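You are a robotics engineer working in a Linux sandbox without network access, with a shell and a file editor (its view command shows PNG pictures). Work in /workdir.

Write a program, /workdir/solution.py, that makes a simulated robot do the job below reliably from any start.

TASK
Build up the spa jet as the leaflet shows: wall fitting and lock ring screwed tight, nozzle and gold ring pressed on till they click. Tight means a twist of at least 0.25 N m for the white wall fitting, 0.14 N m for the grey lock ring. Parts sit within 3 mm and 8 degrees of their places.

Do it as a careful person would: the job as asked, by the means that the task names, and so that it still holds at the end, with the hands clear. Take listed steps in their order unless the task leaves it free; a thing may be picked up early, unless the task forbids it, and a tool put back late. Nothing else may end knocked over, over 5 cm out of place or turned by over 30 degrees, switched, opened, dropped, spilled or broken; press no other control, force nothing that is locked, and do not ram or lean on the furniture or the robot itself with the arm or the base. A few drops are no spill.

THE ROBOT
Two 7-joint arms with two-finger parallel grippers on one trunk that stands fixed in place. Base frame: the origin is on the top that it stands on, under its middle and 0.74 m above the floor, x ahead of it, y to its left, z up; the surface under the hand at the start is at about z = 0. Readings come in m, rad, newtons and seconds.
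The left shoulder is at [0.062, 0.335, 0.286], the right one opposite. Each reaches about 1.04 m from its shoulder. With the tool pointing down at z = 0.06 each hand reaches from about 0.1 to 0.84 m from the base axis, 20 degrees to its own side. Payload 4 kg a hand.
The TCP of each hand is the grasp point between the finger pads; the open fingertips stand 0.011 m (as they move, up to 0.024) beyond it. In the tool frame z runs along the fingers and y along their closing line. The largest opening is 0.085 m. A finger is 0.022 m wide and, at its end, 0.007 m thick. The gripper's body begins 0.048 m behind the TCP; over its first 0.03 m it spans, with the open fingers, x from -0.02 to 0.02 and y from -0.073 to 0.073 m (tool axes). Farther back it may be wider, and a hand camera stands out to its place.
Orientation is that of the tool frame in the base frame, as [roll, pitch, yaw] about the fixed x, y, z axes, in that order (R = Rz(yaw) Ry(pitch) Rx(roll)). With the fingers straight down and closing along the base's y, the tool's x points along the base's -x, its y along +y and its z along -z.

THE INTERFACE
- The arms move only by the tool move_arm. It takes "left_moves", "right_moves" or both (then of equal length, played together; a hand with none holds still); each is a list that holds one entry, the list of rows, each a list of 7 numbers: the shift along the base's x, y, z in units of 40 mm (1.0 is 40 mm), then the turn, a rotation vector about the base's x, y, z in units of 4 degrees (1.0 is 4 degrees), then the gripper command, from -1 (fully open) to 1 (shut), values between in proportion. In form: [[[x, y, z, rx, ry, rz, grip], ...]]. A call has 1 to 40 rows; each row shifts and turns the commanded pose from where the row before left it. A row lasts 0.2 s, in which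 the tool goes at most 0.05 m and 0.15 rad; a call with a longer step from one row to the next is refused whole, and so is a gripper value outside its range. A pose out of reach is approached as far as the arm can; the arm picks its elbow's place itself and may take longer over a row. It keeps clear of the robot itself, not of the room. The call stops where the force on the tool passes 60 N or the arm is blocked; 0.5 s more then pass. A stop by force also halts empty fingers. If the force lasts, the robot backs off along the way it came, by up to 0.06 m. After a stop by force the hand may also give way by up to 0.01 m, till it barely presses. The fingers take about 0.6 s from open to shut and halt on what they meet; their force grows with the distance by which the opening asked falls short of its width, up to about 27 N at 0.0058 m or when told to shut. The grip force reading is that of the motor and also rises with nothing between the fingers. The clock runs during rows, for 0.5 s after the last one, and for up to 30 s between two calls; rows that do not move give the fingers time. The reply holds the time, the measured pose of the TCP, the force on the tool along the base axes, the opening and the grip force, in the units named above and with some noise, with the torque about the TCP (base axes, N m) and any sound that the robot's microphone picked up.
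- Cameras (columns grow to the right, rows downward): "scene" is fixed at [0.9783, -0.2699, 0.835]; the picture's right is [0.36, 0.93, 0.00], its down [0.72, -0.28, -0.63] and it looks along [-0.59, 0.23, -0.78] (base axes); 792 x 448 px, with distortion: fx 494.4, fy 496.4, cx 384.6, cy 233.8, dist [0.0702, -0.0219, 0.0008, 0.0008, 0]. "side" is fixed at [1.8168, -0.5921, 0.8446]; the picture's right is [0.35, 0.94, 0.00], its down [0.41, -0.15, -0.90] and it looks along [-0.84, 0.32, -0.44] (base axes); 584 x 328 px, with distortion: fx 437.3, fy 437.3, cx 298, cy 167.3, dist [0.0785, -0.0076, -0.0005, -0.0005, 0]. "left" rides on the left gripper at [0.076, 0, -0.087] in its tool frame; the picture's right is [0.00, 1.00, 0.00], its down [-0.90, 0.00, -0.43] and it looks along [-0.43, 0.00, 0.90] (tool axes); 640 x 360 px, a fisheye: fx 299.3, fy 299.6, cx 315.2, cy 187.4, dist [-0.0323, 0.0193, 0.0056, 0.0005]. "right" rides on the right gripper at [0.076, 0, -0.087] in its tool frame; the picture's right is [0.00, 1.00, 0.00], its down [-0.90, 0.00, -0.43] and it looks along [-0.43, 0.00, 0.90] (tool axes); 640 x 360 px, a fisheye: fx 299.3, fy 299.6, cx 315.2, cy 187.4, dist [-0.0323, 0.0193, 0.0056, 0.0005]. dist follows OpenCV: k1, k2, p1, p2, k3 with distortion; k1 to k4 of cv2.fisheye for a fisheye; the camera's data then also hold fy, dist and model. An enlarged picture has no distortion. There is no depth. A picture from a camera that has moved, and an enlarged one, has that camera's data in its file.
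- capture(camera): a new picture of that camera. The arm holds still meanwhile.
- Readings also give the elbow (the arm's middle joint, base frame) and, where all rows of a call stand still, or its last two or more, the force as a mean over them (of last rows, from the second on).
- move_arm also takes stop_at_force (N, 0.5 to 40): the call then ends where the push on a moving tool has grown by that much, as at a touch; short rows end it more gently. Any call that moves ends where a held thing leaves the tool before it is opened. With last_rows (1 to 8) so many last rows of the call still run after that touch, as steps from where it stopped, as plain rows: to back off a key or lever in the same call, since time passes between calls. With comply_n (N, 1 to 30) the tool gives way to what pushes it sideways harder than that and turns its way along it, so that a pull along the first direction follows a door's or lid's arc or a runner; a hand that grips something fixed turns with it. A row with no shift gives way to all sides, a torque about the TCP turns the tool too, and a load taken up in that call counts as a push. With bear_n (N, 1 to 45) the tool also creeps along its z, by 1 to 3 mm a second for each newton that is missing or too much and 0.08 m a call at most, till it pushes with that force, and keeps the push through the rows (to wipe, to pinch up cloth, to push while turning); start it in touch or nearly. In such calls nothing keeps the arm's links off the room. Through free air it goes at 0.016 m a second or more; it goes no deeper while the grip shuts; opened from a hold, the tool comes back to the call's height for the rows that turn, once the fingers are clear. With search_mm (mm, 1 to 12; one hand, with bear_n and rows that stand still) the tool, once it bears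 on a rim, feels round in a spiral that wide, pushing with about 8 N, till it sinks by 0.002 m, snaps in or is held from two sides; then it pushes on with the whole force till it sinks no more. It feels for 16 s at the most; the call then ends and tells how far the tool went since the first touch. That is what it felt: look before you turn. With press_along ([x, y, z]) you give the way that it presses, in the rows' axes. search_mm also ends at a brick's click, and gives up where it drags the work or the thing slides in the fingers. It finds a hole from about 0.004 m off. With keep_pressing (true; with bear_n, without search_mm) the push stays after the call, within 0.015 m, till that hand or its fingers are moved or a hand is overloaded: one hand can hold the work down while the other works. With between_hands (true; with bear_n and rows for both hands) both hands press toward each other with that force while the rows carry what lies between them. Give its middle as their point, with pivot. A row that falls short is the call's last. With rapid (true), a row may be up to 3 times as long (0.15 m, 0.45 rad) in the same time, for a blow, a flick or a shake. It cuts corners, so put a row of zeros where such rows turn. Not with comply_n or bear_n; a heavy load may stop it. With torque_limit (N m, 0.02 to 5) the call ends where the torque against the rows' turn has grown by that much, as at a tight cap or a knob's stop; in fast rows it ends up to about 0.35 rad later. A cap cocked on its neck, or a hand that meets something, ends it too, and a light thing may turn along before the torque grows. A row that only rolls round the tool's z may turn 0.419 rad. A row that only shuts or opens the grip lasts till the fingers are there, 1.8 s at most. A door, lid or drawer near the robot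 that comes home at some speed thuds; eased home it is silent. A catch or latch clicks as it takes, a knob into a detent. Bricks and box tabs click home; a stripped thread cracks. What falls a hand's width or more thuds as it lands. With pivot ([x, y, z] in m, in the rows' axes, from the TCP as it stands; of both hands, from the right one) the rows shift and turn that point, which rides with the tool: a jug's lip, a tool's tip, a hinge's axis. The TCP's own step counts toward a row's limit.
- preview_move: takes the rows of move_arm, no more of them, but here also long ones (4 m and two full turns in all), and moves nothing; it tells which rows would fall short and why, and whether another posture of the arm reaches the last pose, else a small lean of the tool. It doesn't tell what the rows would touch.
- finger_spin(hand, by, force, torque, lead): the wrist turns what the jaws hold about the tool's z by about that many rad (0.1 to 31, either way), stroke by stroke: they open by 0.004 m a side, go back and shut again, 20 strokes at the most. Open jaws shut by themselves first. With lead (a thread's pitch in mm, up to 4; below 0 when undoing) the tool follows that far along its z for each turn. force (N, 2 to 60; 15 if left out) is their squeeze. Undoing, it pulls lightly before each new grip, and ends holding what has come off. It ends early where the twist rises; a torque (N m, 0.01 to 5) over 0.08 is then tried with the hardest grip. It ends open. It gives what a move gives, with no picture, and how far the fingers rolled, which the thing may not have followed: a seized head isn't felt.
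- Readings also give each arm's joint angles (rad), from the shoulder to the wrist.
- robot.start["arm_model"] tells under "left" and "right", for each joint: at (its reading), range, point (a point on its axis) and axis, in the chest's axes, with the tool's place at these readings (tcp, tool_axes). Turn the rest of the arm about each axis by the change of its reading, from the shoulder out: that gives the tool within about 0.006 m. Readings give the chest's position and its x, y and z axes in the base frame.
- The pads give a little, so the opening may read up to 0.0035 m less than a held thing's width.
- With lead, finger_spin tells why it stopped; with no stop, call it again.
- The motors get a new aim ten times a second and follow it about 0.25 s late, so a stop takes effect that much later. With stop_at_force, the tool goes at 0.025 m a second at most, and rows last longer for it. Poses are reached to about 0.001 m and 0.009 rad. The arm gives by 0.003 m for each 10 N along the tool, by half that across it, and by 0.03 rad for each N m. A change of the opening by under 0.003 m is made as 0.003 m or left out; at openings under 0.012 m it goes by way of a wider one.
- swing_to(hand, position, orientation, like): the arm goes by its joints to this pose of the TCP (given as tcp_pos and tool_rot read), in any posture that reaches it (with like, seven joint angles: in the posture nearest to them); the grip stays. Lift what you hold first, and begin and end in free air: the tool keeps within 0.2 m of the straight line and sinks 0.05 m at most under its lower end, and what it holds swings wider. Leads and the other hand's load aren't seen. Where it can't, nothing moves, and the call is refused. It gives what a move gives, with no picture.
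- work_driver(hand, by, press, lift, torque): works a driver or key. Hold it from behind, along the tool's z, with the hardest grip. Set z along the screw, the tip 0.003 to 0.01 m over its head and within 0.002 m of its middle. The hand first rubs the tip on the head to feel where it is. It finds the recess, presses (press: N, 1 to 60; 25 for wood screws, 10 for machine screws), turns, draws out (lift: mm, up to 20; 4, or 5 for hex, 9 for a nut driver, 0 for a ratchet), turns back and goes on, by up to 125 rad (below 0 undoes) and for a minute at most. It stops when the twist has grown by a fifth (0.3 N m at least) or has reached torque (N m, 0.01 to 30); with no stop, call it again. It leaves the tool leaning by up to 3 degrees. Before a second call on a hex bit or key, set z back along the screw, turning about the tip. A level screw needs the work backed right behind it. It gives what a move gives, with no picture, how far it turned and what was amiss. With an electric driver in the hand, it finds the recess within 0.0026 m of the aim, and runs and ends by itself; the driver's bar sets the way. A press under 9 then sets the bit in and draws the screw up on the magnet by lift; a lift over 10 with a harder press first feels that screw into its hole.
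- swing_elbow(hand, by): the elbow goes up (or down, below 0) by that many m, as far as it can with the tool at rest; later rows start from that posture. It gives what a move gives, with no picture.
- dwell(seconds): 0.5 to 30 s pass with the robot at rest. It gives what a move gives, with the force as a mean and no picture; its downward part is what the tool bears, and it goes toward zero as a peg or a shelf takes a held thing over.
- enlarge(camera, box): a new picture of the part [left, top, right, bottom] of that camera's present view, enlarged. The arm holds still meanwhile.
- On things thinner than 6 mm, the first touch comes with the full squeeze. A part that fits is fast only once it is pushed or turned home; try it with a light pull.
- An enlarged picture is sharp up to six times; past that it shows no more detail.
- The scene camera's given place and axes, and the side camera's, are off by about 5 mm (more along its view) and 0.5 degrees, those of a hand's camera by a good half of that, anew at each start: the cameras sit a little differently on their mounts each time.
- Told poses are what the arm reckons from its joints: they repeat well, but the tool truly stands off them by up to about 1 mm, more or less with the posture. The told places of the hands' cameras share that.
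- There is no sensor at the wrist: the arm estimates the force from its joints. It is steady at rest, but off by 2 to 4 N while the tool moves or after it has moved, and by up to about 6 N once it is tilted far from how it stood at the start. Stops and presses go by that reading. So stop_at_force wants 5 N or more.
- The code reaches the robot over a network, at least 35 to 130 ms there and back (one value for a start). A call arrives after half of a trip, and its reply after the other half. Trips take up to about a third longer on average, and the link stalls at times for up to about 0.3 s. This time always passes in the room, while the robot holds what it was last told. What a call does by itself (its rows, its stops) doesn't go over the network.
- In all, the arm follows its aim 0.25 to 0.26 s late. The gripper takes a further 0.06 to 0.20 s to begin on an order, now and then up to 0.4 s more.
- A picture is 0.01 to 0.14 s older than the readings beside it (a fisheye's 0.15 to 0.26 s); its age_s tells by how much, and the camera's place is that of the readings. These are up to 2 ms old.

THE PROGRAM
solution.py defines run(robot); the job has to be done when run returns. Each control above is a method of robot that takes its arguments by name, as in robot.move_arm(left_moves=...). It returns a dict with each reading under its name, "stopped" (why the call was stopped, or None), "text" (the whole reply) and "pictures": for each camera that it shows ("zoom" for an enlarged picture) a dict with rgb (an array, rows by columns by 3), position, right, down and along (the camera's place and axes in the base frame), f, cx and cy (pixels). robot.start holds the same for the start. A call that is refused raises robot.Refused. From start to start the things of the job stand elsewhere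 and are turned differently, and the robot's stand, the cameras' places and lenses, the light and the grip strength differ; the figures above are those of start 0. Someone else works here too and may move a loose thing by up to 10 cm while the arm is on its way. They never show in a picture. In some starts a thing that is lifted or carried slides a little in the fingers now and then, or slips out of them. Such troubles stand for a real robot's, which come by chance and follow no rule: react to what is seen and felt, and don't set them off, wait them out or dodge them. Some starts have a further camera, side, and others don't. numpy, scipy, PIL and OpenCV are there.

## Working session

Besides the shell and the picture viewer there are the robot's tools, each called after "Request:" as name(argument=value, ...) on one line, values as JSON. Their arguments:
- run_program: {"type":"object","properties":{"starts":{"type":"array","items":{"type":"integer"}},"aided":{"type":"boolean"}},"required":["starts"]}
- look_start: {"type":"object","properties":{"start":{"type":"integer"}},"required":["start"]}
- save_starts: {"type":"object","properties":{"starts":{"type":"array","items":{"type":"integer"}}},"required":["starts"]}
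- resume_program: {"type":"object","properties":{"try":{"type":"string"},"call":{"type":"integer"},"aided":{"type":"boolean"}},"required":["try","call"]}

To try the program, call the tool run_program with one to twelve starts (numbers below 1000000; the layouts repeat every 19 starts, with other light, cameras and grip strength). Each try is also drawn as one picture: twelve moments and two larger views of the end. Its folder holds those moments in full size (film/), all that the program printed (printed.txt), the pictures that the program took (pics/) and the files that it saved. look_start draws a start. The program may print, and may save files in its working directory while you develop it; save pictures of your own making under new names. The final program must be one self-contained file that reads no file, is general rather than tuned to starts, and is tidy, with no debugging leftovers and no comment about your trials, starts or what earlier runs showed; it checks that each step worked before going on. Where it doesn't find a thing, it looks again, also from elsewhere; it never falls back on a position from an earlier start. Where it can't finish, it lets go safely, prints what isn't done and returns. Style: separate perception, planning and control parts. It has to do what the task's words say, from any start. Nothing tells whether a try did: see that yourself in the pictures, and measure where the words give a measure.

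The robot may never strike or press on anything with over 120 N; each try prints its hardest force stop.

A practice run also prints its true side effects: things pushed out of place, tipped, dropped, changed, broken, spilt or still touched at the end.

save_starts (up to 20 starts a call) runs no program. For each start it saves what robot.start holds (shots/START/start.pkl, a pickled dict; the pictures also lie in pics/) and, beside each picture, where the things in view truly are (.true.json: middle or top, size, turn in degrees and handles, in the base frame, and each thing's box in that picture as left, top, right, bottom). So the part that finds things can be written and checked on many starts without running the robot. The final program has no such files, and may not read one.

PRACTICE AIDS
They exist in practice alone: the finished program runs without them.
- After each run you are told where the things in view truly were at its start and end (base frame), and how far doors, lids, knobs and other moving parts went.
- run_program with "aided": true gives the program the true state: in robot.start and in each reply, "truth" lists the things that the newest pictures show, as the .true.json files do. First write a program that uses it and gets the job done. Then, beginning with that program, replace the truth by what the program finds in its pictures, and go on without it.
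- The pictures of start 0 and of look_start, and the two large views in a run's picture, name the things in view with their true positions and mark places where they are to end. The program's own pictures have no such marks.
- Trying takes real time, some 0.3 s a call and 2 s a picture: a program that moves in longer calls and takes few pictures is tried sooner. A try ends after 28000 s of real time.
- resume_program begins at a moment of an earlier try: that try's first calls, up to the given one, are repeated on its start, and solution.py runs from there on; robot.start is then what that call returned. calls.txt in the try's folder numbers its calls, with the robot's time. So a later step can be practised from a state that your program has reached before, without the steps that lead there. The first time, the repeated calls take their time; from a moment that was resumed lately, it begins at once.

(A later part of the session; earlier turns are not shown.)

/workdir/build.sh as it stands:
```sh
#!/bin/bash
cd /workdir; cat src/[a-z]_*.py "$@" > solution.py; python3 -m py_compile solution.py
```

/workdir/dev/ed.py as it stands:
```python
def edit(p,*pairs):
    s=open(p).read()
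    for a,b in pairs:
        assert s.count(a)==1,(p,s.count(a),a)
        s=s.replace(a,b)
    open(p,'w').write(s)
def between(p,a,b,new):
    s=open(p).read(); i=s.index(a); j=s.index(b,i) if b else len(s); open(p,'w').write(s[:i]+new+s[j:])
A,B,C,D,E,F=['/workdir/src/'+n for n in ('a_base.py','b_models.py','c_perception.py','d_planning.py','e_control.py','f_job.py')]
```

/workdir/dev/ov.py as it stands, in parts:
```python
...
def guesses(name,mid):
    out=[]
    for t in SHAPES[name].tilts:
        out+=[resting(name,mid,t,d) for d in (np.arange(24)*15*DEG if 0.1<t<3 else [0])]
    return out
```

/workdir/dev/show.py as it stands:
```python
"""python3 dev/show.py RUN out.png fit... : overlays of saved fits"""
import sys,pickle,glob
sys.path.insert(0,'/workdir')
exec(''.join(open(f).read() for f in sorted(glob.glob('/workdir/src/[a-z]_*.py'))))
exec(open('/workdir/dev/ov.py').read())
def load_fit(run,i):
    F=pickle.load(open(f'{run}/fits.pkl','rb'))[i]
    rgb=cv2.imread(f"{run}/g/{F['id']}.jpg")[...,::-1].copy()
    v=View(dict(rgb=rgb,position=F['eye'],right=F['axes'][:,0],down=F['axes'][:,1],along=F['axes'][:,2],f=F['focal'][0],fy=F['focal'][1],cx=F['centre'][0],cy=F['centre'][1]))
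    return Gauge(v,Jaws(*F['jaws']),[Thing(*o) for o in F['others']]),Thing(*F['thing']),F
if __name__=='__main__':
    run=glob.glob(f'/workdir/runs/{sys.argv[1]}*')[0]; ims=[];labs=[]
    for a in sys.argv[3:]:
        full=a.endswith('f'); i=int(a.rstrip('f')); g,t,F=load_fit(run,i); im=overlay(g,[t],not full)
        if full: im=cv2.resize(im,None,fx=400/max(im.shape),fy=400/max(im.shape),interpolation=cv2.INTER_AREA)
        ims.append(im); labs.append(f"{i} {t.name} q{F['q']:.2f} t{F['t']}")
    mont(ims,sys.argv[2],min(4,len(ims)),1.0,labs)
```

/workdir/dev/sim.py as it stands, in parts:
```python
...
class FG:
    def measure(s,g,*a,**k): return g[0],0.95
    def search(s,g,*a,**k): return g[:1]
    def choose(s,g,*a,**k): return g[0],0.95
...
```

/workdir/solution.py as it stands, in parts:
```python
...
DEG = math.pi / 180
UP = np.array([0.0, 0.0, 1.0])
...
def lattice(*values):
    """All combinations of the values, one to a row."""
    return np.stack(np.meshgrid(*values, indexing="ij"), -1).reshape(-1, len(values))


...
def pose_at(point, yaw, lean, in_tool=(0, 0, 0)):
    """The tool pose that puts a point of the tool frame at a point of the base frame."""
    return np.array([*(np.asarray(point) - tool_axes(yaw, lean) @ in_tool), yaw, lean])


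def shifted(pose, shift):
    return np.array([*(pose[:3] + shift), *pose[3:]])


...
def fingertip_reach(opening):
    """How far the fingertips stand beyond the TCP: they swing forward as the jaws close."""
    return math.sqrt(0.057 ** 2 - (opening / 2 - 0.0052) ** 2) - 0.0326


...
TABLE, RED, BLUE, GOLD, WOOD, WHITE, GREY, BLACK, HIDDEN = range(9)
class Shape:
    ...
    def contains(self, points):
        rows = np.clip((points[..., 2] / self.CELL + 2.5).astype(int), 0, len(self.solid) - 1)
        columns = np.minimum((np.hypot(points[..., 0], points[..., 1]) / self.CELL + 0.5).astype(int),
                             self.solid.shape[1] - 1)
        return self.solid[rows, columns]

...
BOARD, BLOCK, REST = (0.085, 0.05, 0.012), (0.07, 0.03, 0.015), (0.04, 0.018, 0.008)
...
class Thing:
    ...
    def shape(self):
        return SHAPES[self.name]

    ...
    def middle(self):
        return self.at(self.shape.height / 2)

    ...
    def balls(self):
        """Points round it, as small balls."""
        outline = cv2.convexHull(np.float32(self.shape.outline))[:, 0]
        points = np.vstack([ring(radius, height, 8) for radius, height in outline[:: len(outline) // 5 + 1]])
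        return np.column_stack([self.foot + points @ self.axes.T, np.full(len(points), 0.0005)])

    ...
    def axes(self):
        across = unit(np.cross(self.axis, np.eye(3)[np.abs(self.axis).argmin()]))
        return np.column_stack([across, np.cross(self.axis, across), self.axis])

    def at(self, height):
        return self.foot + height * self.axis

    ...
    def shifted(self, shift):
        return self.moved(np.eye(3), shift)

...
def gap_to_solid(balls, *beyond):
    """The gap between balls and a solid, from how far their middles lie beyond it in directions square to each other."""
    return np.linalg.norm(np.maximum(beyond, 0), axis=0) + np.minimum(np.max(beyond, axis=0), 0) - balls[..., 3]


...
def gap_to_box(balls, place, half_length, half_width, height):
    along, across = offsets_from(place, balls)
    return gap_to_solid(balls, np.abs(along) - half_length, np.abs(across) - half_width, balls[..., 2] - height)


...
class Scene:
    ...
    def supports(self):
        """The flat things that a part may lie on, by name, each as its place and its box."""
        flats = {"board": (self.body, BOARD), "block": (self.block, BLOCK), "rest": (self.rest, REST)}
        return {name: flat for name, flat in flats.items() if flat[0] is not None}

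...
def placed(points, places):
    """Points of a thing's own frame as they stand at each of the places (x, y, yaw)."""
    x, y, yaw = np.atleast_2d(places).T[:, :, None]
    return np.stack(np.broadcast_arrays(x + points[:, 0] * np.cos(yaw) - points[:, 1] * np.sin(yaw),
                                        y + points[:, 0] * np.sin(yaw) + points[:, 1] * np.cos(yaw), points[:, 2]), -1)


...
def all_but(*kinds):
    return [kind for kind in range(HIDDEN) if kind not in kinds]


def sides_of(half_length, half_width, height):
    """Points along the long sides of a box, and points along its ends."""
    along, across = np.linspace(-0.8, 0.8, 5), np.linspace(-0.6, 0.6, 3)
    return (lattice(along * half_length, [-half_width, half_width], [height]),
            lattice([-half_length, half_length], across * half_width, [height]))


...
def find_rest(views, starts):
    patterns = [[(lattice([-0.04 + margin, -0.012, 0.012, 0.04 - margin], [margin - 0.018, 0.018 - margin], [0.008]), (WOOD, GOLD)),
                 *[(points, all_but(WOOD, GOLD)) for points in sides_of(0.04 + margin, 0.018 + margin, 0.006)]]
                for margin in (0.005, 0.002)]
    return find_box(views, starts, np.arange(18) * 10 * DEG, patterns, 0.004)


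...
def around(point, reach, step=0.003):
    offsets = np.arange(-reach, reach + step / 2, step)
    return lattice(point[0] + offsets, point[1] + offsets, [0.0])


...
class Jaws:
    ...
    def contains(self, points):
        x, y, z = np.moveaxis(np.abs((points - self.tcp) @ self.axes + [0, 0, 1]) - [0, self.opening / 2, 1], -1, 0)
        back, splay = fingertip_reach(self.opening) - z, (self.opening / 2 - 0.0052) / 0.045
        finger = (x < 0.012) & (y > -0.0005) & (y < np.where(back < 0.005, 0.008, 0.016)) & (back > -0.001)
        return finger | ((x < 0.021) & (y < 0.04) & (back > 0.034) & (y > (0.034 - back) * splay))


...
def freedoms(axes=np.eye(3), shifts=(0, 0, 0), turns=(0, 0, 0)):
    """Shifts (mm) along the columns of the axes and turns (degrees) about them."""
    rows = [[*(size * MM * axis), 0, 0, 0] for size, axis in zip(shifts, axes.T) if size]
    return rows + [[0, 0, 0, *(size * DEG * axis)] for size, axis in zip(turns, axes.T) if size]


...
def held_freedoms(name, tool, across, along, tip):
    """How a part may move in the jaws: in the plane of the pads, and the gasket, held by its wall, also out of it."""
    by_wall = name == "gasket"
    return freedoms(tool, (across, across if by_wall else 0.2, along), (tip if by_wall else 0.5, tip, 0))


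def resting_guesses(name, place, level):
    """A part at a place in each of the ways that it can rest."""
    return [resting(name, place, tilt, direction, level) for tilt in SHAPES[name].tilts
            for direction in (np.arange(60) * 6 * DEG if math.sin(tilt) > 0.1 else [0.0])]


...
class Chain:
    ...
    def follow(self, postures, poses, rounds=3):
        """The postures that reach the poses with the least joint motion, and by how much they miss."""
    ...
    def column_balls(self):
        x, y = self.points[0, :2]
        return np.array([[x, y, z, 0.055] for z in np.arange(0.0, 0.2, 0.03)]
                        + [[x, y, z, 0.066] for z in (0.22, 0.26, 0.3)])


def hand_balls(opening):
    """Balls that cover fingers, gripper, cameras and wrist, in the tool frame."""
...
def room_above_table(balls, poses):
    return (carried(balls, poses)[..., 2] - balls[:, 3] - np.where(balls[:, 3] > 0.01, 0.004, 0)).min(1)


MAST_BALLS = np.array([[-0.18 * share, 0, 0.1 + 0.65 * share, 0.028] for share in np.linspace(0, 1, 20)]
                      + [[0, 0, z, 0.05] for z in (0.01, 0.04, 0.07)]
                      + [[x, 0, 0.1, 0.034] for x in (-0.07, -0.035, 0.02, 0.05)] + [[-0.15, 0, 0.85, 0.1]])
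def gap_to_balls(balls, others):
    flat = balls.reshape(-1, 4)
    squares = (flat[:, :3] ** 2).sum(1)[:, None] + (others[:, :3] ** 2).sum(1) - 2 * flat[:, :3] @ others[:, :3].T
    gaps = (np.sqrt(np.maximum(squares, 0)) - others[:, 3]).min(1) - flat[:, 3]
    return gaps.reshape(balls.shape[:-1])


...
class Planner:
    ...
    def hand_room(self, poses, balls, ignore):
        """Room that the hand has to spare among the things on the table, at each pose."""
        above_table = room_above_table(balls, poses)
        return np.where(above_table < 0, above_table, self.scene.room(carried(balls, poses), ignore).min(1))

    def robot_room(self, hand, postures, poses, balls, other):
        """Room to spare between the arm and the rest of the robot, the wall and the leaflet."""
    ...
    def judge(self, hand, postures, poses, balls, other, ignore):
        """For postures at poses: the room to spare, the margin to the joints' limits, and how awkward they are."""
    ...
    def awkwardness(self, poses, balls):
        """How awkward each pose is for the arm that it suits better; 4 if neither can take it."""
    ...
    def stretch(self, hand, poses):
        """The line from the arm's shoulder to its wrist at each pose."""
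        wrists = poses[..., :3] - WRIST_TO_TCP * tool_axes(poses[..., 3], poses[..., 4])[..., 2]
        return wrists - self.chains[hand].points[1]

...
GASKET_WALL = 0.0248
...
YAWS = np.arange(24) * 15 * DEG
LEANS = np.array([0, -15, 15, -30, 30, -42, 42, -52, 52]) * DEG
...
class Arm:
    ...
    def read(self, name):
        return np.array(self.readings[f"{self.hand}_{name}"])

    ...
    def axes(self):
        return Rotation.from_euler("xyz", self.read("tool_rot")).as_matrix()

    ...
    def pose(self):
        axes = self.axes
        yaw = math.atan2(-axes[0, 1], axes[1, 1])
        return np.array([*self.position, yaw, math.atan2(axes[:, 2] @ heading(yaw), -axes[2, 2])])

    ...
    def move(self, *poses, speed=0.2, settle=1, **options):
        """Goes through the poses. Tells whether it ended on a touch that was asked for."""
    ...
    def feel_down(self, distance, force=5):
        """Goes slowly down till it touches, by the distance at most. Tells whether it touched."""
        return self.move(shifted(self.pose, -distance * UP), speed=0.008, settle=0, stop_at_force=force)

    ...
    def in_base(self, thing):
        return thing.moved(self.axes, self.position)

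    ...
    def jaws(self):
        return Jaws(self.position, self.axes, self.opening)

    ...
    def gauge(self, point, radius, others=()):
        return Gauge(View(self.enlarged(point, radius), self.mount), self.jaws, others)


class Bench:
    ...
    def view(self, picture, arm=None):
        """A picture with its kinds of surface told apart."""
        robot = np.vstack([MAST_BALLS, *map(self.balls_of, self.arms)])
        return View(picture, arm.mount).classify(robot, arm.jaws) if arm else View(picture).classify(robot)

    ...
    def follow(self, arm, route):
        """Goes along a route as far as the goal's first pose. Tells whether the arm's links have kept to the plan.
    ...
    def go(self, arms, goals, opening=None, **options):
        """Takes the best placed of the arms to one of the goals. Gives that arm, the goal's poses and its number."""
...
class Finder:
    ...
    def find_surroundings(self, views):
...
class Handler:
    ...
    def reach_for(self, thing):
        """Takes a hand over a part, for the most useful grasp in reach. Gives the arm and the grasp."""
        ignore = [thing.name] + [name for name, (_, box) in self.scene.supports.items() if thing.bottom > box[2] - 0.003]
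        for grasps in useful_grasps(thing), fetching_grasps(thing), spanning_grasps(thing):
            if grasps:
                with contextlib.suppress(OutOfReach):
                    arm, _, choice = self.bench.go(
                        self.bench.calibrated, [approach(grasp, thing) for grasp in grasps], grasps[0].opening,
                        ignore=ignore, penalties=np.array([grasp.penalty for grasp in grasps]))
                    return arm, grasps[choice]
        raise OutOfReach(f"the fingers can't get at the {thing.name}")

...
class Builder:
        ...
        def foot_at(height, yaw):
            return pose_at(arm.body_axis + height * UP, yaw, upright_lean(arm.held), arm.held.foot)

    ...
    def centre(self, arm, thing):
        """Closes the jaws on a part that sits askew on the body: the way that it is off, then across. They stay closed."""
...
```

```bash
cd /workdir; awk 'length>120 {print FILENAME":"FNR": "$0}' src/*.py
```

```text
src/b_models.py:84:     "gold": Shape([(25.5, 0), (28.9, 0), (28.75, 11.9), (27.6, 15.1), (15, 18.2), (12.6, 16.9), (12.6, 11.6), (25.5, 11.6)],
src/b_models.py:183:     """The gap between balls and a solid, from how far their middles lie beyond it in directions square to each other."""
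src/b_models.py:203:     return gap_to_solid(balls, np.hypot(balls[..., 0] - centre[0], balls[..., 1] - centre[1]) - radius, balls[..., 2] - height)
src/b_models.py:267:         gaps += [gap_to_box(balls, place, *box) - 0.003 for name, (place, box) in self.supports.items() if name not in ignore]
src/c_perception.py:218:                  (lattice([margin - length, length - margin], [margin - width, -0.025, 0.025, width - margin], [height]),
src/c_perception.py:238:     patterns = [[(lattice([-0.04 + margin, -0.012, 0.012, 0.04 - margin], [margin - 0.018, 0.018 - margin], [0.008]), (WOOD, GOLD)),
src/c_perception.py:357:         rest = find_rest(views, np.vstack([around(spot, 0.012, 0.004) for spot in (place, scene.rest) if spot is not None]))
src/c_perception.py:411:         points, directions = thing.foot + points @ axes.T, directions @ axes.T / np.linalg.norm(directions, axis=1)[:, None]
src/c_perception.py:417:             probes = ((points[seen] - solid.foot) @ solid.axes)[:, None] + steps[:, None] * (rays[seen] @ solid.axes)[:, None]
src/c_perception.py:420:             seen[seen] = ~self.jaws.contains(points[seen, None] + (1.4 * far[:, None] - far[0]) * rays[seen, None]).any(1)
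src/c_perception.py:424:         return points[seen], pixels[seen], along[:, ::-1] * [1, -1] / np.maximum(np.linalg.norm(along, axis=1), 1e-9)[:, None]
src/c_perception.py:428:         small = cv2.GaussianBlur(cv2.resize(self.image, None, fx=scale, fy=scale, interpolation=cv2.INTER_AREA), (0, 0), 0.6)
src/c_perception.py:459:         values = cv2.remap(self.image, probes[..., 0], probes[..., 1], cv2.INTER_LINEAR, borderMode=cv2.BORDER_REPLICATE)
src/c_perception.py:485:                 step = np.linalg.solve((slopes.T * weights) @ slopes + np.eye(len(step)), (slopes.T * weights) @ offsets - amounts)
src/c_perception.py:544:                 guesses.append(thing.shifted((eye - point) * [1, 1, 0] * (thing.middle[2] - point[2]) / (eye[2] - point[2])))
src/d_planning.py:154:         near_things, near_robot = self.hand_room(poses, balls, ignore), self.robot_room(hand, postures, poses, balls, other)
src/d_planning.py:167:                 postures, miss = self.chains[hand].follow(np.tile(self.first_postures[hand], (fine.sum(), 1)), poses[fine], 12)
src/d_planning.py:168:                 rooms, margins, strains = self.judge(hand, postures, poses[fine], balls, self.chains[other].column_balls(), ())
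src/d_planning.py:169:                 least[fine] = np.minimum(least[fine], np.where((miss < 0.002) & (rooms > 0) & (margins > 0.1), strains, 4))
src/d_planning.py:212:             if min(self.scene.room(moving).min(), (moving[..., 2] - moving[..., 3]).min(), gap_to_balls(moving, fixed).min(),
src/d_planning.py:237:         length, ends = np.linalg.norm(stretch, axis=1), np.linalg.norm(self.stretch(hand, np.array([pose, goal[0]])), axis=1)
src/d_planning.py:324:     return pose_at([*point[:2], max(point[2] - 0.008, clear)], yaw, lean, [low_side, side * GASKET_WALL, fingertip_reach(width)])
src/d_planning.py:332:         poses = [pose_at(thing.at(tip_height), yaw, 0, [0, side * GASKET_WALL, fingertip_reach(width)]) for side in sides]
src/d_planning.py:418:         for height, yaw, lean in lattice(np.arange(thing.bottom + 0.002, highest, 0.003), scene.body[2] + YAWS[::2], LEANS):
src/d_planning.py:421:                 strokes.append([shifted(begin, (thing.top + 0.015 - height) * UP), begin, shifted(begin, (length + 0.01) * way)])
src/d_planning.py:435:     room = np.minimum(scene.room(balls), gap_to_balls(balls, np.vstack([MAST_BALLS, [[*at[:2], 0, 0.1] for at in shoulders]])))
src/d_planning.py:468:         next_poses = np.concatenate([placed(poses, places), poses[:, 3:] + np.array(places)[:, None, 2:] * [1, 0]], axis=2)
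src/e_control.py:231:         """Takes an arm to one of the goals, planning anew where it strays. Gives its last route, or None if there is none."""
src/e_control.py:280:             if (opening or 0) > arm.opening + 0.002 and self.planner.hand_room(arm.pose[None], hand_balls(opening), ())[0] < 0:
src/e_control.py:283:             routes = {arm: self.route(arm, goals, opening=opening, alone=not self.other(arm).parked, **options) for arm in arms}
src/f_job.py:19:         views = [self.bench.view(pictures[arm.hand], arm) for arm in self.bench.arms] + [self.bench.view(pictures["scene"])]
src/f_job.py:77:             goals = [[pose_at(flange, side * (yaw + offset) * DEG, 0, [0, 0, distance])] for offset in (0, -20, 20, -40, 40)]
src/f_job.py:107:         goals = [[pose_at([*place[:2], max(place[2], 0.025)], yaw, lean, [0, 0, distance])] for lean, yaw in zip(leans, yaws)]
src/f_job.py:115:         """Measures a part at a place that the hand is over, and checks its colour in the view. Gives the part or None."""
src/f_job.py:119:         fits = [gauge.measure(gauge.search(resting_guesses(name, place, level), 0.014), resting_freedoms) for level in levels]
src/f_job.py:226:         arm, (above, begin, end), _ = self.bench.go(self.bench.calibrated, strokes, 0.0, ignore=[thing.name], penalties=penalties)
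src/f_job.py:234:         ignore = [thing.name] + [name for name, (_, box) in self.scene.supports.items() if thing.bottom > box[2] - 0.003]
src/f_job.py:250:         guesses = [guess for guess in [thing, *gauge.search([thing], 0.005)] if np.linalg.norm(guess.foot - thing.foot) < 0.005]
src/f_job.py:322:             seen, quality = gauge.choose(guesses, held_freedoms(thing.name, axes, 0.7, 1.2, 4), np.abs(changes) @ [0.002, 0.01])
src/f_job.py:335:         goals = [[shifted(set_down_pose(arm.held, *choice, tilt), height * UP) for height in (0.03, 0.005)] for choice in choices]
src/f_job.py:344:         body_room = room_above_table(np.array([ball for ball in hand_balls(arm.opening) if ball[3] > 0.01]), arm.pose[None])
src/f_job.py:423:             if top > entered + 0.01 and not arm.move(foot_at(entered + 0.006, yaw), speed=0.025, settle=0, stop_at_force=6):
src/f_job.py:432:         """Closes the jaws on a part that sits askew on the body: the way that it is off, then across. They stay closed."""
src/f_job.py:530:             other = gauge.measure(gauge.search(guesses, 0.014, 8), lambda _: freedoms(shifts=(2, 2, 2), turns=(5, 5, 0)))
src/f_job.py:541:         return math.hypot(*miss[:2]) < 0.0025 and miss[2] < 0.0028 and thing.tilt < min(6 * DEG, 0.0015 / thing.shape.radius)
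```

```bash
cd /workdir; sed -n 420,560p src/c_perception.py
```

```text
            seen[seen] = ~self.jaws.contains(points[seen, None] + (1.4 * far[:, None] - far[0]) * rays[seen, None]).any(1)
        cells = np.round(pixels[seen] / (0.8 * MM * self.view.pixels_per_metre(thing.middle)))
        seen = np.flatnonzero(seen)[np.unique(cells @ [1, 4096], return_index=True)[1]]
        along = self.view.project(points[seen] + 1e-5 * directions[seen]) - pixels[seen]
        return points[seen], pixels[seen], along[:, ::-1] * [1, -1] / np.maximum(np.linalg.norm(along, axis=1), 1e-9)[:, None]

    def edge_maps(self, scale):
        """For eight directions, how clearly an edge runs that way at each pixel of a smaller copy."""
        small = cv2.GaussianBlur(cv2.resize(self.image, None, fx=scale, fy=scale, interpolation=cv2.INTER_AREA), (0, 0), 0.6)
        across, down = cv2.Sobel(small, -1, 1, 0) / 8, cv2.Sobel(small, -1, 0, 1) / 8
        slopes = np.array([np.linalg.norm(math.cos(angle) * across + math.sin(angle) * down, axis=2)
                           for angle in np.arange(8) * math.pi / 8])
        clear = np.maximum(slopes - 1.5 * np.roll(slopes, 4, 0), 0)
        return [cv2.GaussianBlur(cv2.dilate(layer / (layer + 3), np.ones((2, 2))), (0, 0), 0.8) for layer in clear]

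    def slide(self, thing, reach):
        """Shifts a thing in the level plane, by up to about the reach, to where its edges show best."""
        density = self.view.pixels_per_metre(thing.middle)
        if self.maps is None:
            scale = min(1.0, 1 / (0.5 * MM * density))
            self.maps = scale, [np.pad(layer, 100) for layer in self.edge_maps(scale)]
        scale, maps = self.maps
        _, pixels, normals = self.visible_edges(thing)
        if len(pixels) < 20:
            return thing, 0.0
        span = min(100, math.ceil(reach * density * scale))
        bins = np.round(np.arctan2(normals[:, 1], normals[:, 0]) * 8 / math.pi).astype(int) % 8
        corners = np.round((pixels + 0.5) * scale).astype(int) + 100 - span
        total = sum(maps[index][row:row + 2 * span + 1, column:column + 2 * span + 1]
                    for index, (column, row) in zip(bins, corners)) / len(bins)
        shift = (np.array(np.unravel_index(total.argmax(), total.shape))[::-1] - span) / scale
        moves = self.view.project(thing.middle + MM * np.eye(3)[:2]) - self.view.project(thing.middle)
        shift = MM * np.linalg.solve(moves.T, shift)
        return thing.shifted(np.append(shift, 0) / max(1, np.linalg.norm(shift) / (2 * reach))), total.max()

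    def offsets(self, pixels, normals, reach):
        """How far along each normal the picture's nearest clear edge lies, and how strong it is."""
        steps = np.arange(-math.ceil(reach) - 2, math.ceil(reach) + 3)
        probes = np.float32(pixels[:, None] + steps[:, None] * normals[:, None])
        values = cv2.remap(self.image, probes[..., 0], probes[..., 1], cv2.INTER_LINEAR, borderMode=cv2.BORDER_REPLICATE)
        slopes = np.linalg.norm(values[:, 2:] - values[:, :-2], axis=2) / 2
        before, here, after = slopes[:, :-2], slopes[:, 1:-1], slopes[:, 2:]
        peaks = np.where((here >= before) & (here > after), here, 0)
        best = np.arange(len(pixels)), (peaks / (peaks + 2) * np.exp(-0.5 * (steps[2:-2] / reach) ** 2)).argmax(1)
        between = (after - before)[best] / 2 / np.maximum((2 * here - before - after)[best], 1e-6)
        return steps[2:-2][best[1]] + np.clip(between, -0.5, 0.5), peaks[best]

    def settle(self, guess, freedoms, reaches=(1.6, 1.0, 0.6, 0.4, 0.4)):
        """Fits a thing's edges to the picture's. Gives the thing and the share of its edges that are found.

        Each freedom is a shift and a turn about the thing's middle, as large as the guess may be off.
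        """
        thing, amounts, freedoms = guess, np.zeros(len(freedoms)), np.array(freedoms, float)
        density = self.view.pixels_per_metre(guess.middle) * MM
        for reach in reaches:
            points, pixels, normals = self.visible_edges(thing)
            if len(points) < 20:
                return guess, 0.0
            offsets, strengths = self.offsets(pixels, normals, reach * density)
            offsets, trust = offsets / density, strengths ** 2 / (strengths ** 2 + 1)
            moves = freedoms[:, None, :3] + np.cross(freedoms[:, None, 3:], points - thing.middle)
            slopes = (((self.view.project(points + 0.01 * moves) - pixels) * normals).sum(2) / (0.01 * density)).T
            step = np.zeros(len(freedoms))
            for _ in range(4):
                weights = trust / (1 + ((offsets - slopes @ step) / (0.4 * reach)) ** 2) * 4000 / len(points)
                step = np.linalg.solve((slopes.T * weights) @ slopes + np.eye(len(step)), (slopes.T * weights) @ offsets - amounts)
            amounts += step
            shift, rotation = np.split(amounts @ freedoms, 2)
            thing = guess.turned(rotation, guess.middle).shifted(shift)
        return thing, float(np.mean(trust * (np.abs(offsets - slopes @ step) < 0.35)))

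    def choose(self, guesses, freedoms, handicaps=0.0):
        """The best fit that any of the guesses leads to without sliding, and the share of its edges that are found."""
        fits = [self.settle(guess, freedoms, (1.0, 0.6, 0.4, 0.4)) for guess in guesses]
        return fits[np.argmax(np.array([quality for _, quality in fits]) - handicaps)]

    def search(self, guesses, reach, finalists=3):
        """The guesses whose edges show best once they are slid by up to about the reach."""
        slid = sorted((self.slide(guess, reach) for guess in guesses), key=lambda entry: -entry[1])
        return [self.slide(thing, 3 * MM)[0] for thing, _ in slid[:finalists]]

    def measure(self, guesses, freedoms_of):
        """The best fit that any of some rough guesses leads to, and the share of its edges that are found."""
        return max((self.settle(guess, freedoms_of(guess)) for guess in guesses), key=lambda fit: fit[1])


def freedoms(axes=np.eye(3), shifts=(0, 0, 0), turns=(0, 0, 0)):
    """Shifts (mm) along the columns of the axes and turns (degrees) about them."""
    rows = [[*(size * MM * axis), 0, 0, 0] for size, axis in zip(shifts, axes.T) if size]
    return rows + [[0, 0, 0, *(size * DEG * axis)] for size, axis in zip(turns, axes.T) if size]


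def resting_freedoms(thing):
    if thing.is_askew:
        return askew_freedoms(thing)
    if abs(thing.axis[2]) > 0.999:
        return freedoms(shifts=(5, 5, 0.3))
    level = heading(thing.direction)
    return freedoms(np.column_stack([level, np.cross(UP, level), UP]), (5, 5, 0.3), (0, 2, 10))


def askew_freedoms(thing):
    return freedoms(shifts=(5, 5, 3)) + freedoms(thing.axes, turns=(8, 8, 0))


def held_freedoms(name, tool, across, along, tip):
    """How a part may move in the jaws: in the plane of the pads, and the gasket, held by its wall, also out of it."""
    by_wall = name == "gasket"
    return freedoms(tool, (across, across if by_wall else 0.2, along), (tip if by_wall else 0.5, tip, 0))


def resting_guesses(name, place, level):
    """A part at a place in each of the ways that it can rest."""
    return [resting(name, place, tilt, direction, level) for tilt in SHAPES[name].tilts
            for direction in (np.arange(60) * 6 * DEG if math.sin(tilt) > 0.1 else [0.0])]


def askew_guesses(name, point, eye, floor=0.0):
    """A part with any tilt, at several heights over a floor, on the line from a point to the eye."""
    guesses = []
    for tilt in np.arange(10, 90 if name == "gasket" else 180, 16) * DEG:
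        for direction in np.linspace(0, 2 * math.pi, math.ceil(22 * math.sin(tilt)) + 2, endpoint=False):
            for level in (0.0, 0.012, 0.026, 0.042):
                thing = resting(name, point, tilt, direction, floor + level)
                guesses.append(thing.shifted((eye - point) * [1, 1, 0] * (thing.middle[2] - point[2]) / (eye[2] - point[2])))
    return guesses


def fit_mount(sightings):
    """A hand camera's mount error and the body's place, from (picture, where the flange seems to be) pairs."""
    def errors(values):
        mount, flange = values[:6], np.array([*values[6:], FLANGE_HEIGHT])
        rows = [mount[:3] / 0.004, mount[3:] / (0.4 * DEG)]
        for picture, seeming in sightings:
            told, corrected = View(picture), View(picture, mount)
            miss = (seeming - told.eye) @ told.axes - (flange - corrected.eye) @ corrected.axes
            rows.append(miss / [0.0002, 0.0002, 0.0005])
        return np.concatenate(rows)
    fit = least_squares(errors, [*np.zeros(6), *np.mean([seeming[:2] for _, seeming in sightings], axis=0)], x_scale=MM)
    return fit.x[:6], fit.x[6:]
```

```bash
cd /workdir; cp -r src /tmp/src_before_wrap; cat > /tmp/p.py <<'EOF'
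exec(open('/workdir/dev/ed.py').read())
edit(B,
('''(12.6, 16.9), (12.6, 11.6), (25.5, 11.6)],
                  (GOLD,), (0, 180, 90)),''','''(12.6, 16.9), (12.6, 11.6),
                   (25.5, 11.6)], (GOLD,), (0, 180, 90)),'''),
('from how far their middles lie beyond it in directions square to each other."""','from how far their middles lie beyond it along square directions."""'),
('''    return gap_to_solid(balls, np.hypot(balls[..., 0] - centre[0], balls[..., 1] - centre[1]) - radius, balls[..., 2] - height)
''','''    off_axis = np.hypot(balls[..., 0] - centre[0], balls[..., 1] - centre[1])
    return gap_to_solid(balls, off_axis - radius, balls[..., 2] - height)
'''),
('''        gaps += [gap_to_box(balls, place, *box) - 0.003 for name, (place, box) in self.supports.items() if name not in ignore]
''','''        for name, (place, box) in self.supports.items():
            if name not in ignore:
                gaps.append(gap_to_box(balls, place, *box) - 0.003)
'''))
edit(C,
('''                 (lattice([margin - length, length - margin], [margin - width, -0.025, 0.025, width - margin], [height]),
                  (WOOD, GOLD)),''','''                 (lattice([margin - length, length - margin], [margin - width, -0.025, 0.025, width - margin],
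                          [height]), (WOOD, GOLD)),'''),
('''    patterns = [[(lattice([-0.04 + margin, -0.012, 0.012, 0.04 - margin], [margin - 0.018, 0.018 - margin], [0.008]), (WOOD, GOLD)),
                 *[(points, all_but(WOOD, GOLD)) for points in sides_of(0.04 + margin, 0.018 + margin, 0.006)]]
''','''    length, width, height = REST
    patterns = [[(lattice([margin - length, -0.012, 0.012, length - margin], [margin - width, width - margin],
                          [height]), (WOOD, GOLD)),
                 *[(points, all_but(WOOD, GOLD)) for points in sides_of(length + margin, width + margin, 0.006)]]
'''),
('''        rest = find_rest(views, np.vstack([around(spot, 0.012, 0.004) for spot in (place, scene.rest) if spot is not None]))
''','''        starts = [around(spot, 0.012, 0.004) for spot in (place, scene.rest) if spot is not None]
        rest = find_rest(views, np.vstack(starts))
'''),
('''        points, directions = thing.foot + points @ axes.T, directions @ axes.T / np.linalg.norm(directions, axis=1)[:, None]
''','''        points = thing.foot + points @ axes.T
        directions = directions @ axes.T / np.linalg.norm(directions, axis=1)[:, None]
'''),
('''            probes = ((points[seen] - solid.foot) @ solid.axes)[:, None] + steps[:, None] * (rays[seen] @ solid.axes)[:, None]
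            seen[seen] = ~solid.shape.contains(probes).any(1)
''','''            origins, ways = (points[seen] - solid.foot) @ solid.axes, rays[seen] @ solid.axes
            seen[seen] = ~solid.shape.contains(origins[:, None] + steps[:, None] * ways[:, None]).any(1)
'''),
('''            seen[seen] = ~self.jaws.contains(points[seen, None] + (1.4 * far[:, None] - far[0]) * rays[seen, None]).any(1)
''','''            probes = points[seen, None] + (1.4 * far[:, None] - far[0]) * rays[seen, None]
            seen[seen] = ~self.jaws.contains(probes).any(1)
'''),
('''        return points[seen], pixels[seen], along[:, ::-1] * [1, -1] / np.maximum(np.linalg.norm(along, axis=1), 1e-9)[:, None]
''','''        normals = along[:, ::-1] * [1, -1] / np.maximum(np.linalg.norm(along, axis=1), 1e-9)[:, None]
        return points[seen], pixels[seen], normals
'''),
('''        small = cv2.GaussianBlur(cv2.resize(self.image, None, fx=scale, fy=scale, interpolation=cv2.INTER_AREA), (0, 0), 0.6)
''','''        small = cv2.resize(self.image, None, fx=scale, fy=scale, interpolation=cv2.INTER_AREA)
        small = cv2.GaussianBlur(small, (0, 0), 0.6)
'''),
('''cv2.remap(self.image, probes[..., 0], probes[..., 1], cv2.INTER_LINEAR, borderMode''','''cv2.remap(self.image, probes, None, cv2.INTER_LINEAR, borderMode'''),
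('''                step = np.linalg.solve((slopes.T * weights) @ slopes + np.eye(len(step)), (slopes.T * weights) @ offsets - amounts)
''','''                weighted = slopes.T * weights
                step = np.linalg.solve(weighted @ slopes + np.eye(len(step)), weighted @ offsets - amounts)
'''),
('''                guesses.append(thing.shifted((eye - point) * [1, 1, 0] * (thing.middle[2] - point[2]) / (eye[2] - point[2])))
''','''                share = (thing.middle[2] - point[2]) / (eye[2] - point[2])
                guesses.append(thing.shifted(share * (eye - point) * [1, 1, 0]))
'''))
edit(D,
('''        near_things, near_robot = self.hand_room(poses, balls, ignore), self.robot_room(hand, postures, poses, balls, other)
''','''        near_things = self.hand_room(poses, balls, ignore)
        near_robot = self.robot_room(hand, postures, poses, balls, other)
'''),
('''                postures, miss = self.chains[hand].follow(np.tile(self.first_postures[hand], (fine.sum(), 1)), poses[fine], 12)
                rooms, margins, strains = self.judge(hand, postures, poses[fine], balls, self.chains[other].column_balls(), ())
                least[fine] = np.minimum(least[fine], np.where((miss < 0.002) & (rooms > 0) & (margins > 0.1), strains, 4))
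''','''                postures, column = np.tile(self.first_postures[hand], (fine.sum(), 1)), self.chains[other].column_balls()
                postures, miss = self.chains[hand].follow(postures, poses[fine], 12)
                rooms, margins, strains = self.judge(hand, postures, poses[fine], balls, column, ())
                possible = (miss < 0.002) & (rooms > 0) & (margins > 0.1)
                least[fine] = np.minimum(least[fine], np.where(possible, strains, 4))
'''.replace('''                postures, column = np.tile(self.first_postures[hand], (fine.sum(), 1)), self.chains[other].column_balls()
''','''                postures = np.tile(self.first_postures[hand], (fine.sum(), 1))
''').replace('''                rooms, margins, strains = self.judge(hand, postures, poses[fine], balls, column, ())
''','''                column = self.chains[other].column_balls()
                rooms, margins, strains = self.judge(hand, postures, poses[fine], balls, column, ())
''')),
('''            if min(self.scene.room(moving).min(), (moving[..., 2] - moving[..., 3]).min(), gap_to_balls(moving, fixed).min(),
                   gap_to_balls(gripper, chain.column_balls()).min()) > 0.025:
''','''            gaps = (self.scene.room(moving), moving[..., 2] - moving[..., 3], gap_to_balls(moving, fixed),
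                    gap_to_balls(gripper, chain.column_balls()))
            if min(gap.min() for gap in gaps) > 0.025:
'''),
('''        length, ends = np.linalg.norm(stretch, axis=1), np.linalg.norm(self.stretch(hand, np.array([pose, goal[0]])), axis=1)
''','''        length = np.linalg.norm(stretch, axis=1)
        ends = np.linalg.norm(self.stretch(hand, np.array([pose, goal[0]])), axis=1)
'''),
('''    return pose_at([*point[:2], max(point[2] - 0.008, clear)], yaw, lean, [low_side, side * GASKET_WALL, fingertip_reach(width)])
''','''    in_tool = [low_side, side * GASKET_WALL, fingertip_reach(width)]
    return pose_at([*point[:2], max(point[2] - 0.008, clear)], yaw, lean, in_tool)
'''),
('''        poses = [pose_at(thing.at(tip_height), yaw, 0, [0, side * GASKET_WALL, fingertip_reach(width)]) for side in sides]
''','''        reach = fingertip_reach(width)
        poses = [pose_at(thing.at(tip_height), yaw, 0, [0, side * GASKET_WALL, reach]) for side in sides]
'''),
('''        for height, yaw, lean in lattice(np.arange(thing.bottom + 0.002, highest, 0.003), scene.body[2] + YAWS[::2], LEANS):
''','''        heights = np.arange(thing.bottom + 0.002, highest, 0.003)
        for height, yaw, lean in lattice(heights, scene.body[2] + YAWS[::2], LEANS):
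'''),
('''                strokes.append([shifted(begin, (thing.top + 0.015 - height) * UP), begin, shifted(begin, (length + 0.01) * way)])
''','''                above = shifted(begin, (thing.top + 0.015 - height) * UP)
                strokes.append([above, begin, shifted(begin, (length + 0.01) * way)])
'''),
('''    room = np.minimum(scene.room(balls), gap_to_balls(balls, np.vstack([MAST_BALLS, [[*at[:2], 0, 0.1] for at in shoulders]])))
''','''    robot = np.vstack([MAST_BALLS, [[*at[:2], 0, 0.1] for at in shoulders]])
    room = np.minimum(scene.room(balls), gap_to_balls(balls, robot))
'''),
('''        next_poses = np.concatenate([placed(poses, places), poses[:, 3:] + np.array(places)[:, None, 2:] * [1, 0]], axis=2)
        strains = planner.awkwardness(next_poses.reshape(-1, 5), hand_balls(grasps[0].opening)).reshape(len(places), -1)
''','''        angles = poses[:, 3:] + np.array(places)[:, None, 2:] * [1, 0]
        next_poses = np.concatenate([placed(poses, places), angles], axis=2).reshape(-1, 5)
        strains = planner.awkwardness(next_poses, hand_balls(grasps[0].opening)).reshape(len(places), -1)
'''))
edit(E,
('planning anew where it strays. Gives its last route, or None if there is none."""','planning anew where it strays. Gives its last route or None."""'),
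('''            if (opening or 0) > arm.opening + 0.002 and self.planner.hand_room(arm.pose[None], hand_balls(opening), ())[0] < 0:
''','''            has_to_open = (opening or 0) > arm.opening + 0.002
            if has_to_open and self.planner.hand_room(arm.pose[None], hand_balls(opening), ())[0] < 0:
'''),
('''alone=not self.other(arm).parked, **options) for arm in arms}''','''alone=not self.other(arm).parked, **options)
                      for arm in arms}'''))
edit(F,
('''        views = [self.bench.view(pictures[arm.hand], arm) for arm in self.bench.arms] + [self.bench.view(pictures["scene"])]
        self.find_surroundings(views)
''','''        views = [self.bench.view(pictures[arm.hand], arm) for arm in self.bench.arms]
        self.find_surroundings(views + [self.bench.view(pictures["scene"])])
'''),
('''            goals = [[pose_at(flange, side * (yaw + offset) * DEG, 0, [0, 0, distance])] for offset in (0, -20, 20, -40, 40)]
''','''            goals = [[pose_at(flange, side * (yaw + offset) * DEG, 0, [0, 0, distance])]
                     for offset in (0, -20, 20, -40, 40)]
'''),
('''        goals = [[pose_at([*place[:2], max(place[2], 0.025)], yaw, lean, [0, 0, distance])] for lean, yaw in zip(leans, yaws)]
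''','''        point = [*place[:2], max(place[2], 0.025)]
        goals = [[pose_at(point, yaw, lean, [0, 0, distance])] for lean, yaw in zip(leans, yaws)]
'''),
('"""Measures a part at a place that the hand is over, and checks its colour in the view. Gives the part or None."""','"""Measures a part at a place under the hand, and checks its colour in the view. Gives the part or None."""'),
('''        fits = [gauge.measure(gauge.search(resting_guesses(name, place, level), 0.014), resting_freedoms) for level in levels]
''','''        fits = [gauge.measure(gauge.search(resting_guesses(name, place, level), 0.014), resting_freedoms)
                for level in levels]
'''),
('''        arm, (above, begin, end), _ = self.bench.go(self.bench.calibrated, strokes, 0.0, ignore=[thing.name], penalties=penalties)
''','''        arm, (above, begin, end), _ = self.bench.go(self.bench.calibrated, strokes, 0.0, ignore=[thing.name],
                                                    penalties=penalties)
'''),
('''        ignore = [thing.name] + [name for name, (_, box) in self.scene.supports.items() if thing.bottom > box[2] - 0.003]
''','''        below = [name for name, (_, box) in self.scene.supports.items() if thing.bottom > box[2] - 0.003]
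'''),
('''                        ignore=ignore, penalties=np.array([grasp''','''                        ignore=[thing.name, *below], penalties=np.array([grasp'''),
('''        guesses = [guess for guess in [thing, *gauge.search([thing], 0.005)] if np.linalg.norm(guess.foot - thing.foot) < 0.005]
        seen, quality = gauge.measure(guesses, resting_freedoms)
''','''        nearby = [guess for guess in gauge.search([thing], 0.005) if math.dist(guess.foot, thing.foot) < 0.005]
        seen, quality = gauge.measure([thing, *nearby], resting_freedoms)
'''),
('''            seen, quality = gauge.choose(guesses, held_freedoms(thing.name, axes, 0.7, 1.2, 4), np.abs(changes) @ [0.002, 0.01])
''','''            handicaps = np.abs(changes) @ [0.002, 0.01]
            seen, quality = gauge.choose(guesses, held_freedoms(thing.name, axes, 0.7, 1.2, 4), handicaps)
'''),
('''height * UP) for height in (0.03, 0.005)] for choice in choices]''','''height * UP) for height in (0.03, 0.005)]
                 for choice in choices]'''),
('''        body_room = room_above_table(np.array([ball for ball in hand_balls(arm.opening) if ball[3] > 0.01]), arm.pose[None])
        arm.feel_down(min(arm.in_base(arm.held).bottom + 0.009, body_room[0] + 0.003))
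''','''        balls = hand_balls(arm.opening)
        gripper_room = room_above_table(balls[balls[:, 3] > 0.01], arm.pose[None])[0]
        arm.feel_down(min(arm.in_base(arm.held).bottom + 0.009, gripper_room + 0.003))
'''),
('''            if top > entered + 0.01 and not arm.move(foot_at(entered + 0.006, yaw), speed=0.025, settle=0, stop_at_force=6):
''','''            deep = top > entered + 0.01
            if deep and not arm.move(foot_at(entered + 0.006, yaw), speed=0.025, settle=0, stop_at_force=6):
'''),
('"""Closes the jaws on a part that sits askew on the body: the way that it is off, then across. They stay closed."""','"""Closes the jaws on a part askew on the body: the way that it is off, then across. They stay closed."""'),
('''            other = gauge.measure(gauge.search(guesses, 0.014, 8), lambda _: freedoms(shifts=(2, 2, 2), turns=(5, 5, 0)))
''','''            guesses = gauge.search(guesses, 0.014, 8)
            other = gauge.measure(guesses, lambda _: freedoms(shifts=(2, 2, 2), turns=(5, 5, 0)))
'''),
('''        return math.hypot(*miss[:2]) < 0.0025 and miss[2] < 0.0028 and thing.tilt < min(6 * DEG, 0.0015 / thing.shape.radius)
''','''        level = thing.tilt < min(6 * DEG, 0.0015 / thing.shape.radius)
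        return level and math.hypot(*miss[:2]) < 0.0025 and miss[2] < 0.0028
'''))
EOF
python3 /tmp/p.py; awk 'length>120 {print FILENAME":"FNR": "$0}' src/*.py; ./build.sh dev/hook.py; python3 -m pyflakes solution.py 2>&1 | head; python3 dev/show.py 052_start434 v/a.png 51f; head -30 dev/sim.py; timeout 500 python3 dev/sim.py plain 0 3
```

```text
python3.13: No module named pyflakes
"""offline planning test: python3 dev/sim.py mode first last"""
exec(open('/workdir/dev/base.py').read())
class FG:
    def measure(s,g,*a,**k): return g[0],0.95
    def search(s,g,*a,**k): return g[:1]
    def choose(s,g,*a,**k): return g[0],0.95
Arm.gauge=lambda s,*a,**k: FG()
Arm.enlarged=None
EV=[]
def _locate(s,name):
    t=s.scene.things[name]; s.hover(t.middle,0.075,[]); return t
Finder.locate=_locate
Handler.come_down=lambda s,arm,thing,pose,width: arm.move(pose)
def _grip(s,arm,thing,width):
    pose=arm.pose; arm.set_opening(width); arm.held,arm.held_quality=arm.in_tool(thing),0.9
    EV.append(f"{arm.hand[0]}{pose[4]/DEG:.0f}{'e' if abs(arm.held.axis[1])>0.7 else ''}")
Handler.grip=_grip
_lg=Handler.let_go_below
def _let(s,arm):
    n=arm.held.name; _lg(s,arm); t=s.scene.things[n]; s.scene.things[n]=resting(n,t.middle,t.resting_tilt if not(n=='gold' and t.tilt<85*DEG) else 0,t.direction); EV.append(f"->{t.middle[0]:.2f},{t.middle[1]:.2f}")
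Handler.let_go_below=_let
Arm.feel_down=lambda s,d,f=5: s.move(shifted(s.pose,-max(0,d-0.009)*UP))
def setup(n):
    st=load_start(n); B=Builder(Fake(st)); B.finder.read_start_pictures(); fill_scene(B.scene,st['truth'])
    for a in B.bench.arms: a.body_axis=np.array([*B.scene.body[:2],0]); B.bench.park(a)
    return B
def carry(B,name):
    arm=B.handler.fetch(name); top=B.scene.stack_top
    B.bench.go([arm],[[pose_at(arm.body_axis+(top+gap)*UP,yaw,upright_lean(arm.held),arm.held.foot) for gap in (0.018,0.011)] for yaw in YAWS])
    arm.set_opening(0.07); B.scene.stack.append(name)
0 13s gold:r15 ->0.55,-0.18 r-0
1 19s gasket:r-15 ->0.47,-0.30 r-0 gold:l30 ->0.47,-0.30 r-0
2 11s
plain bad 0 of 21
```

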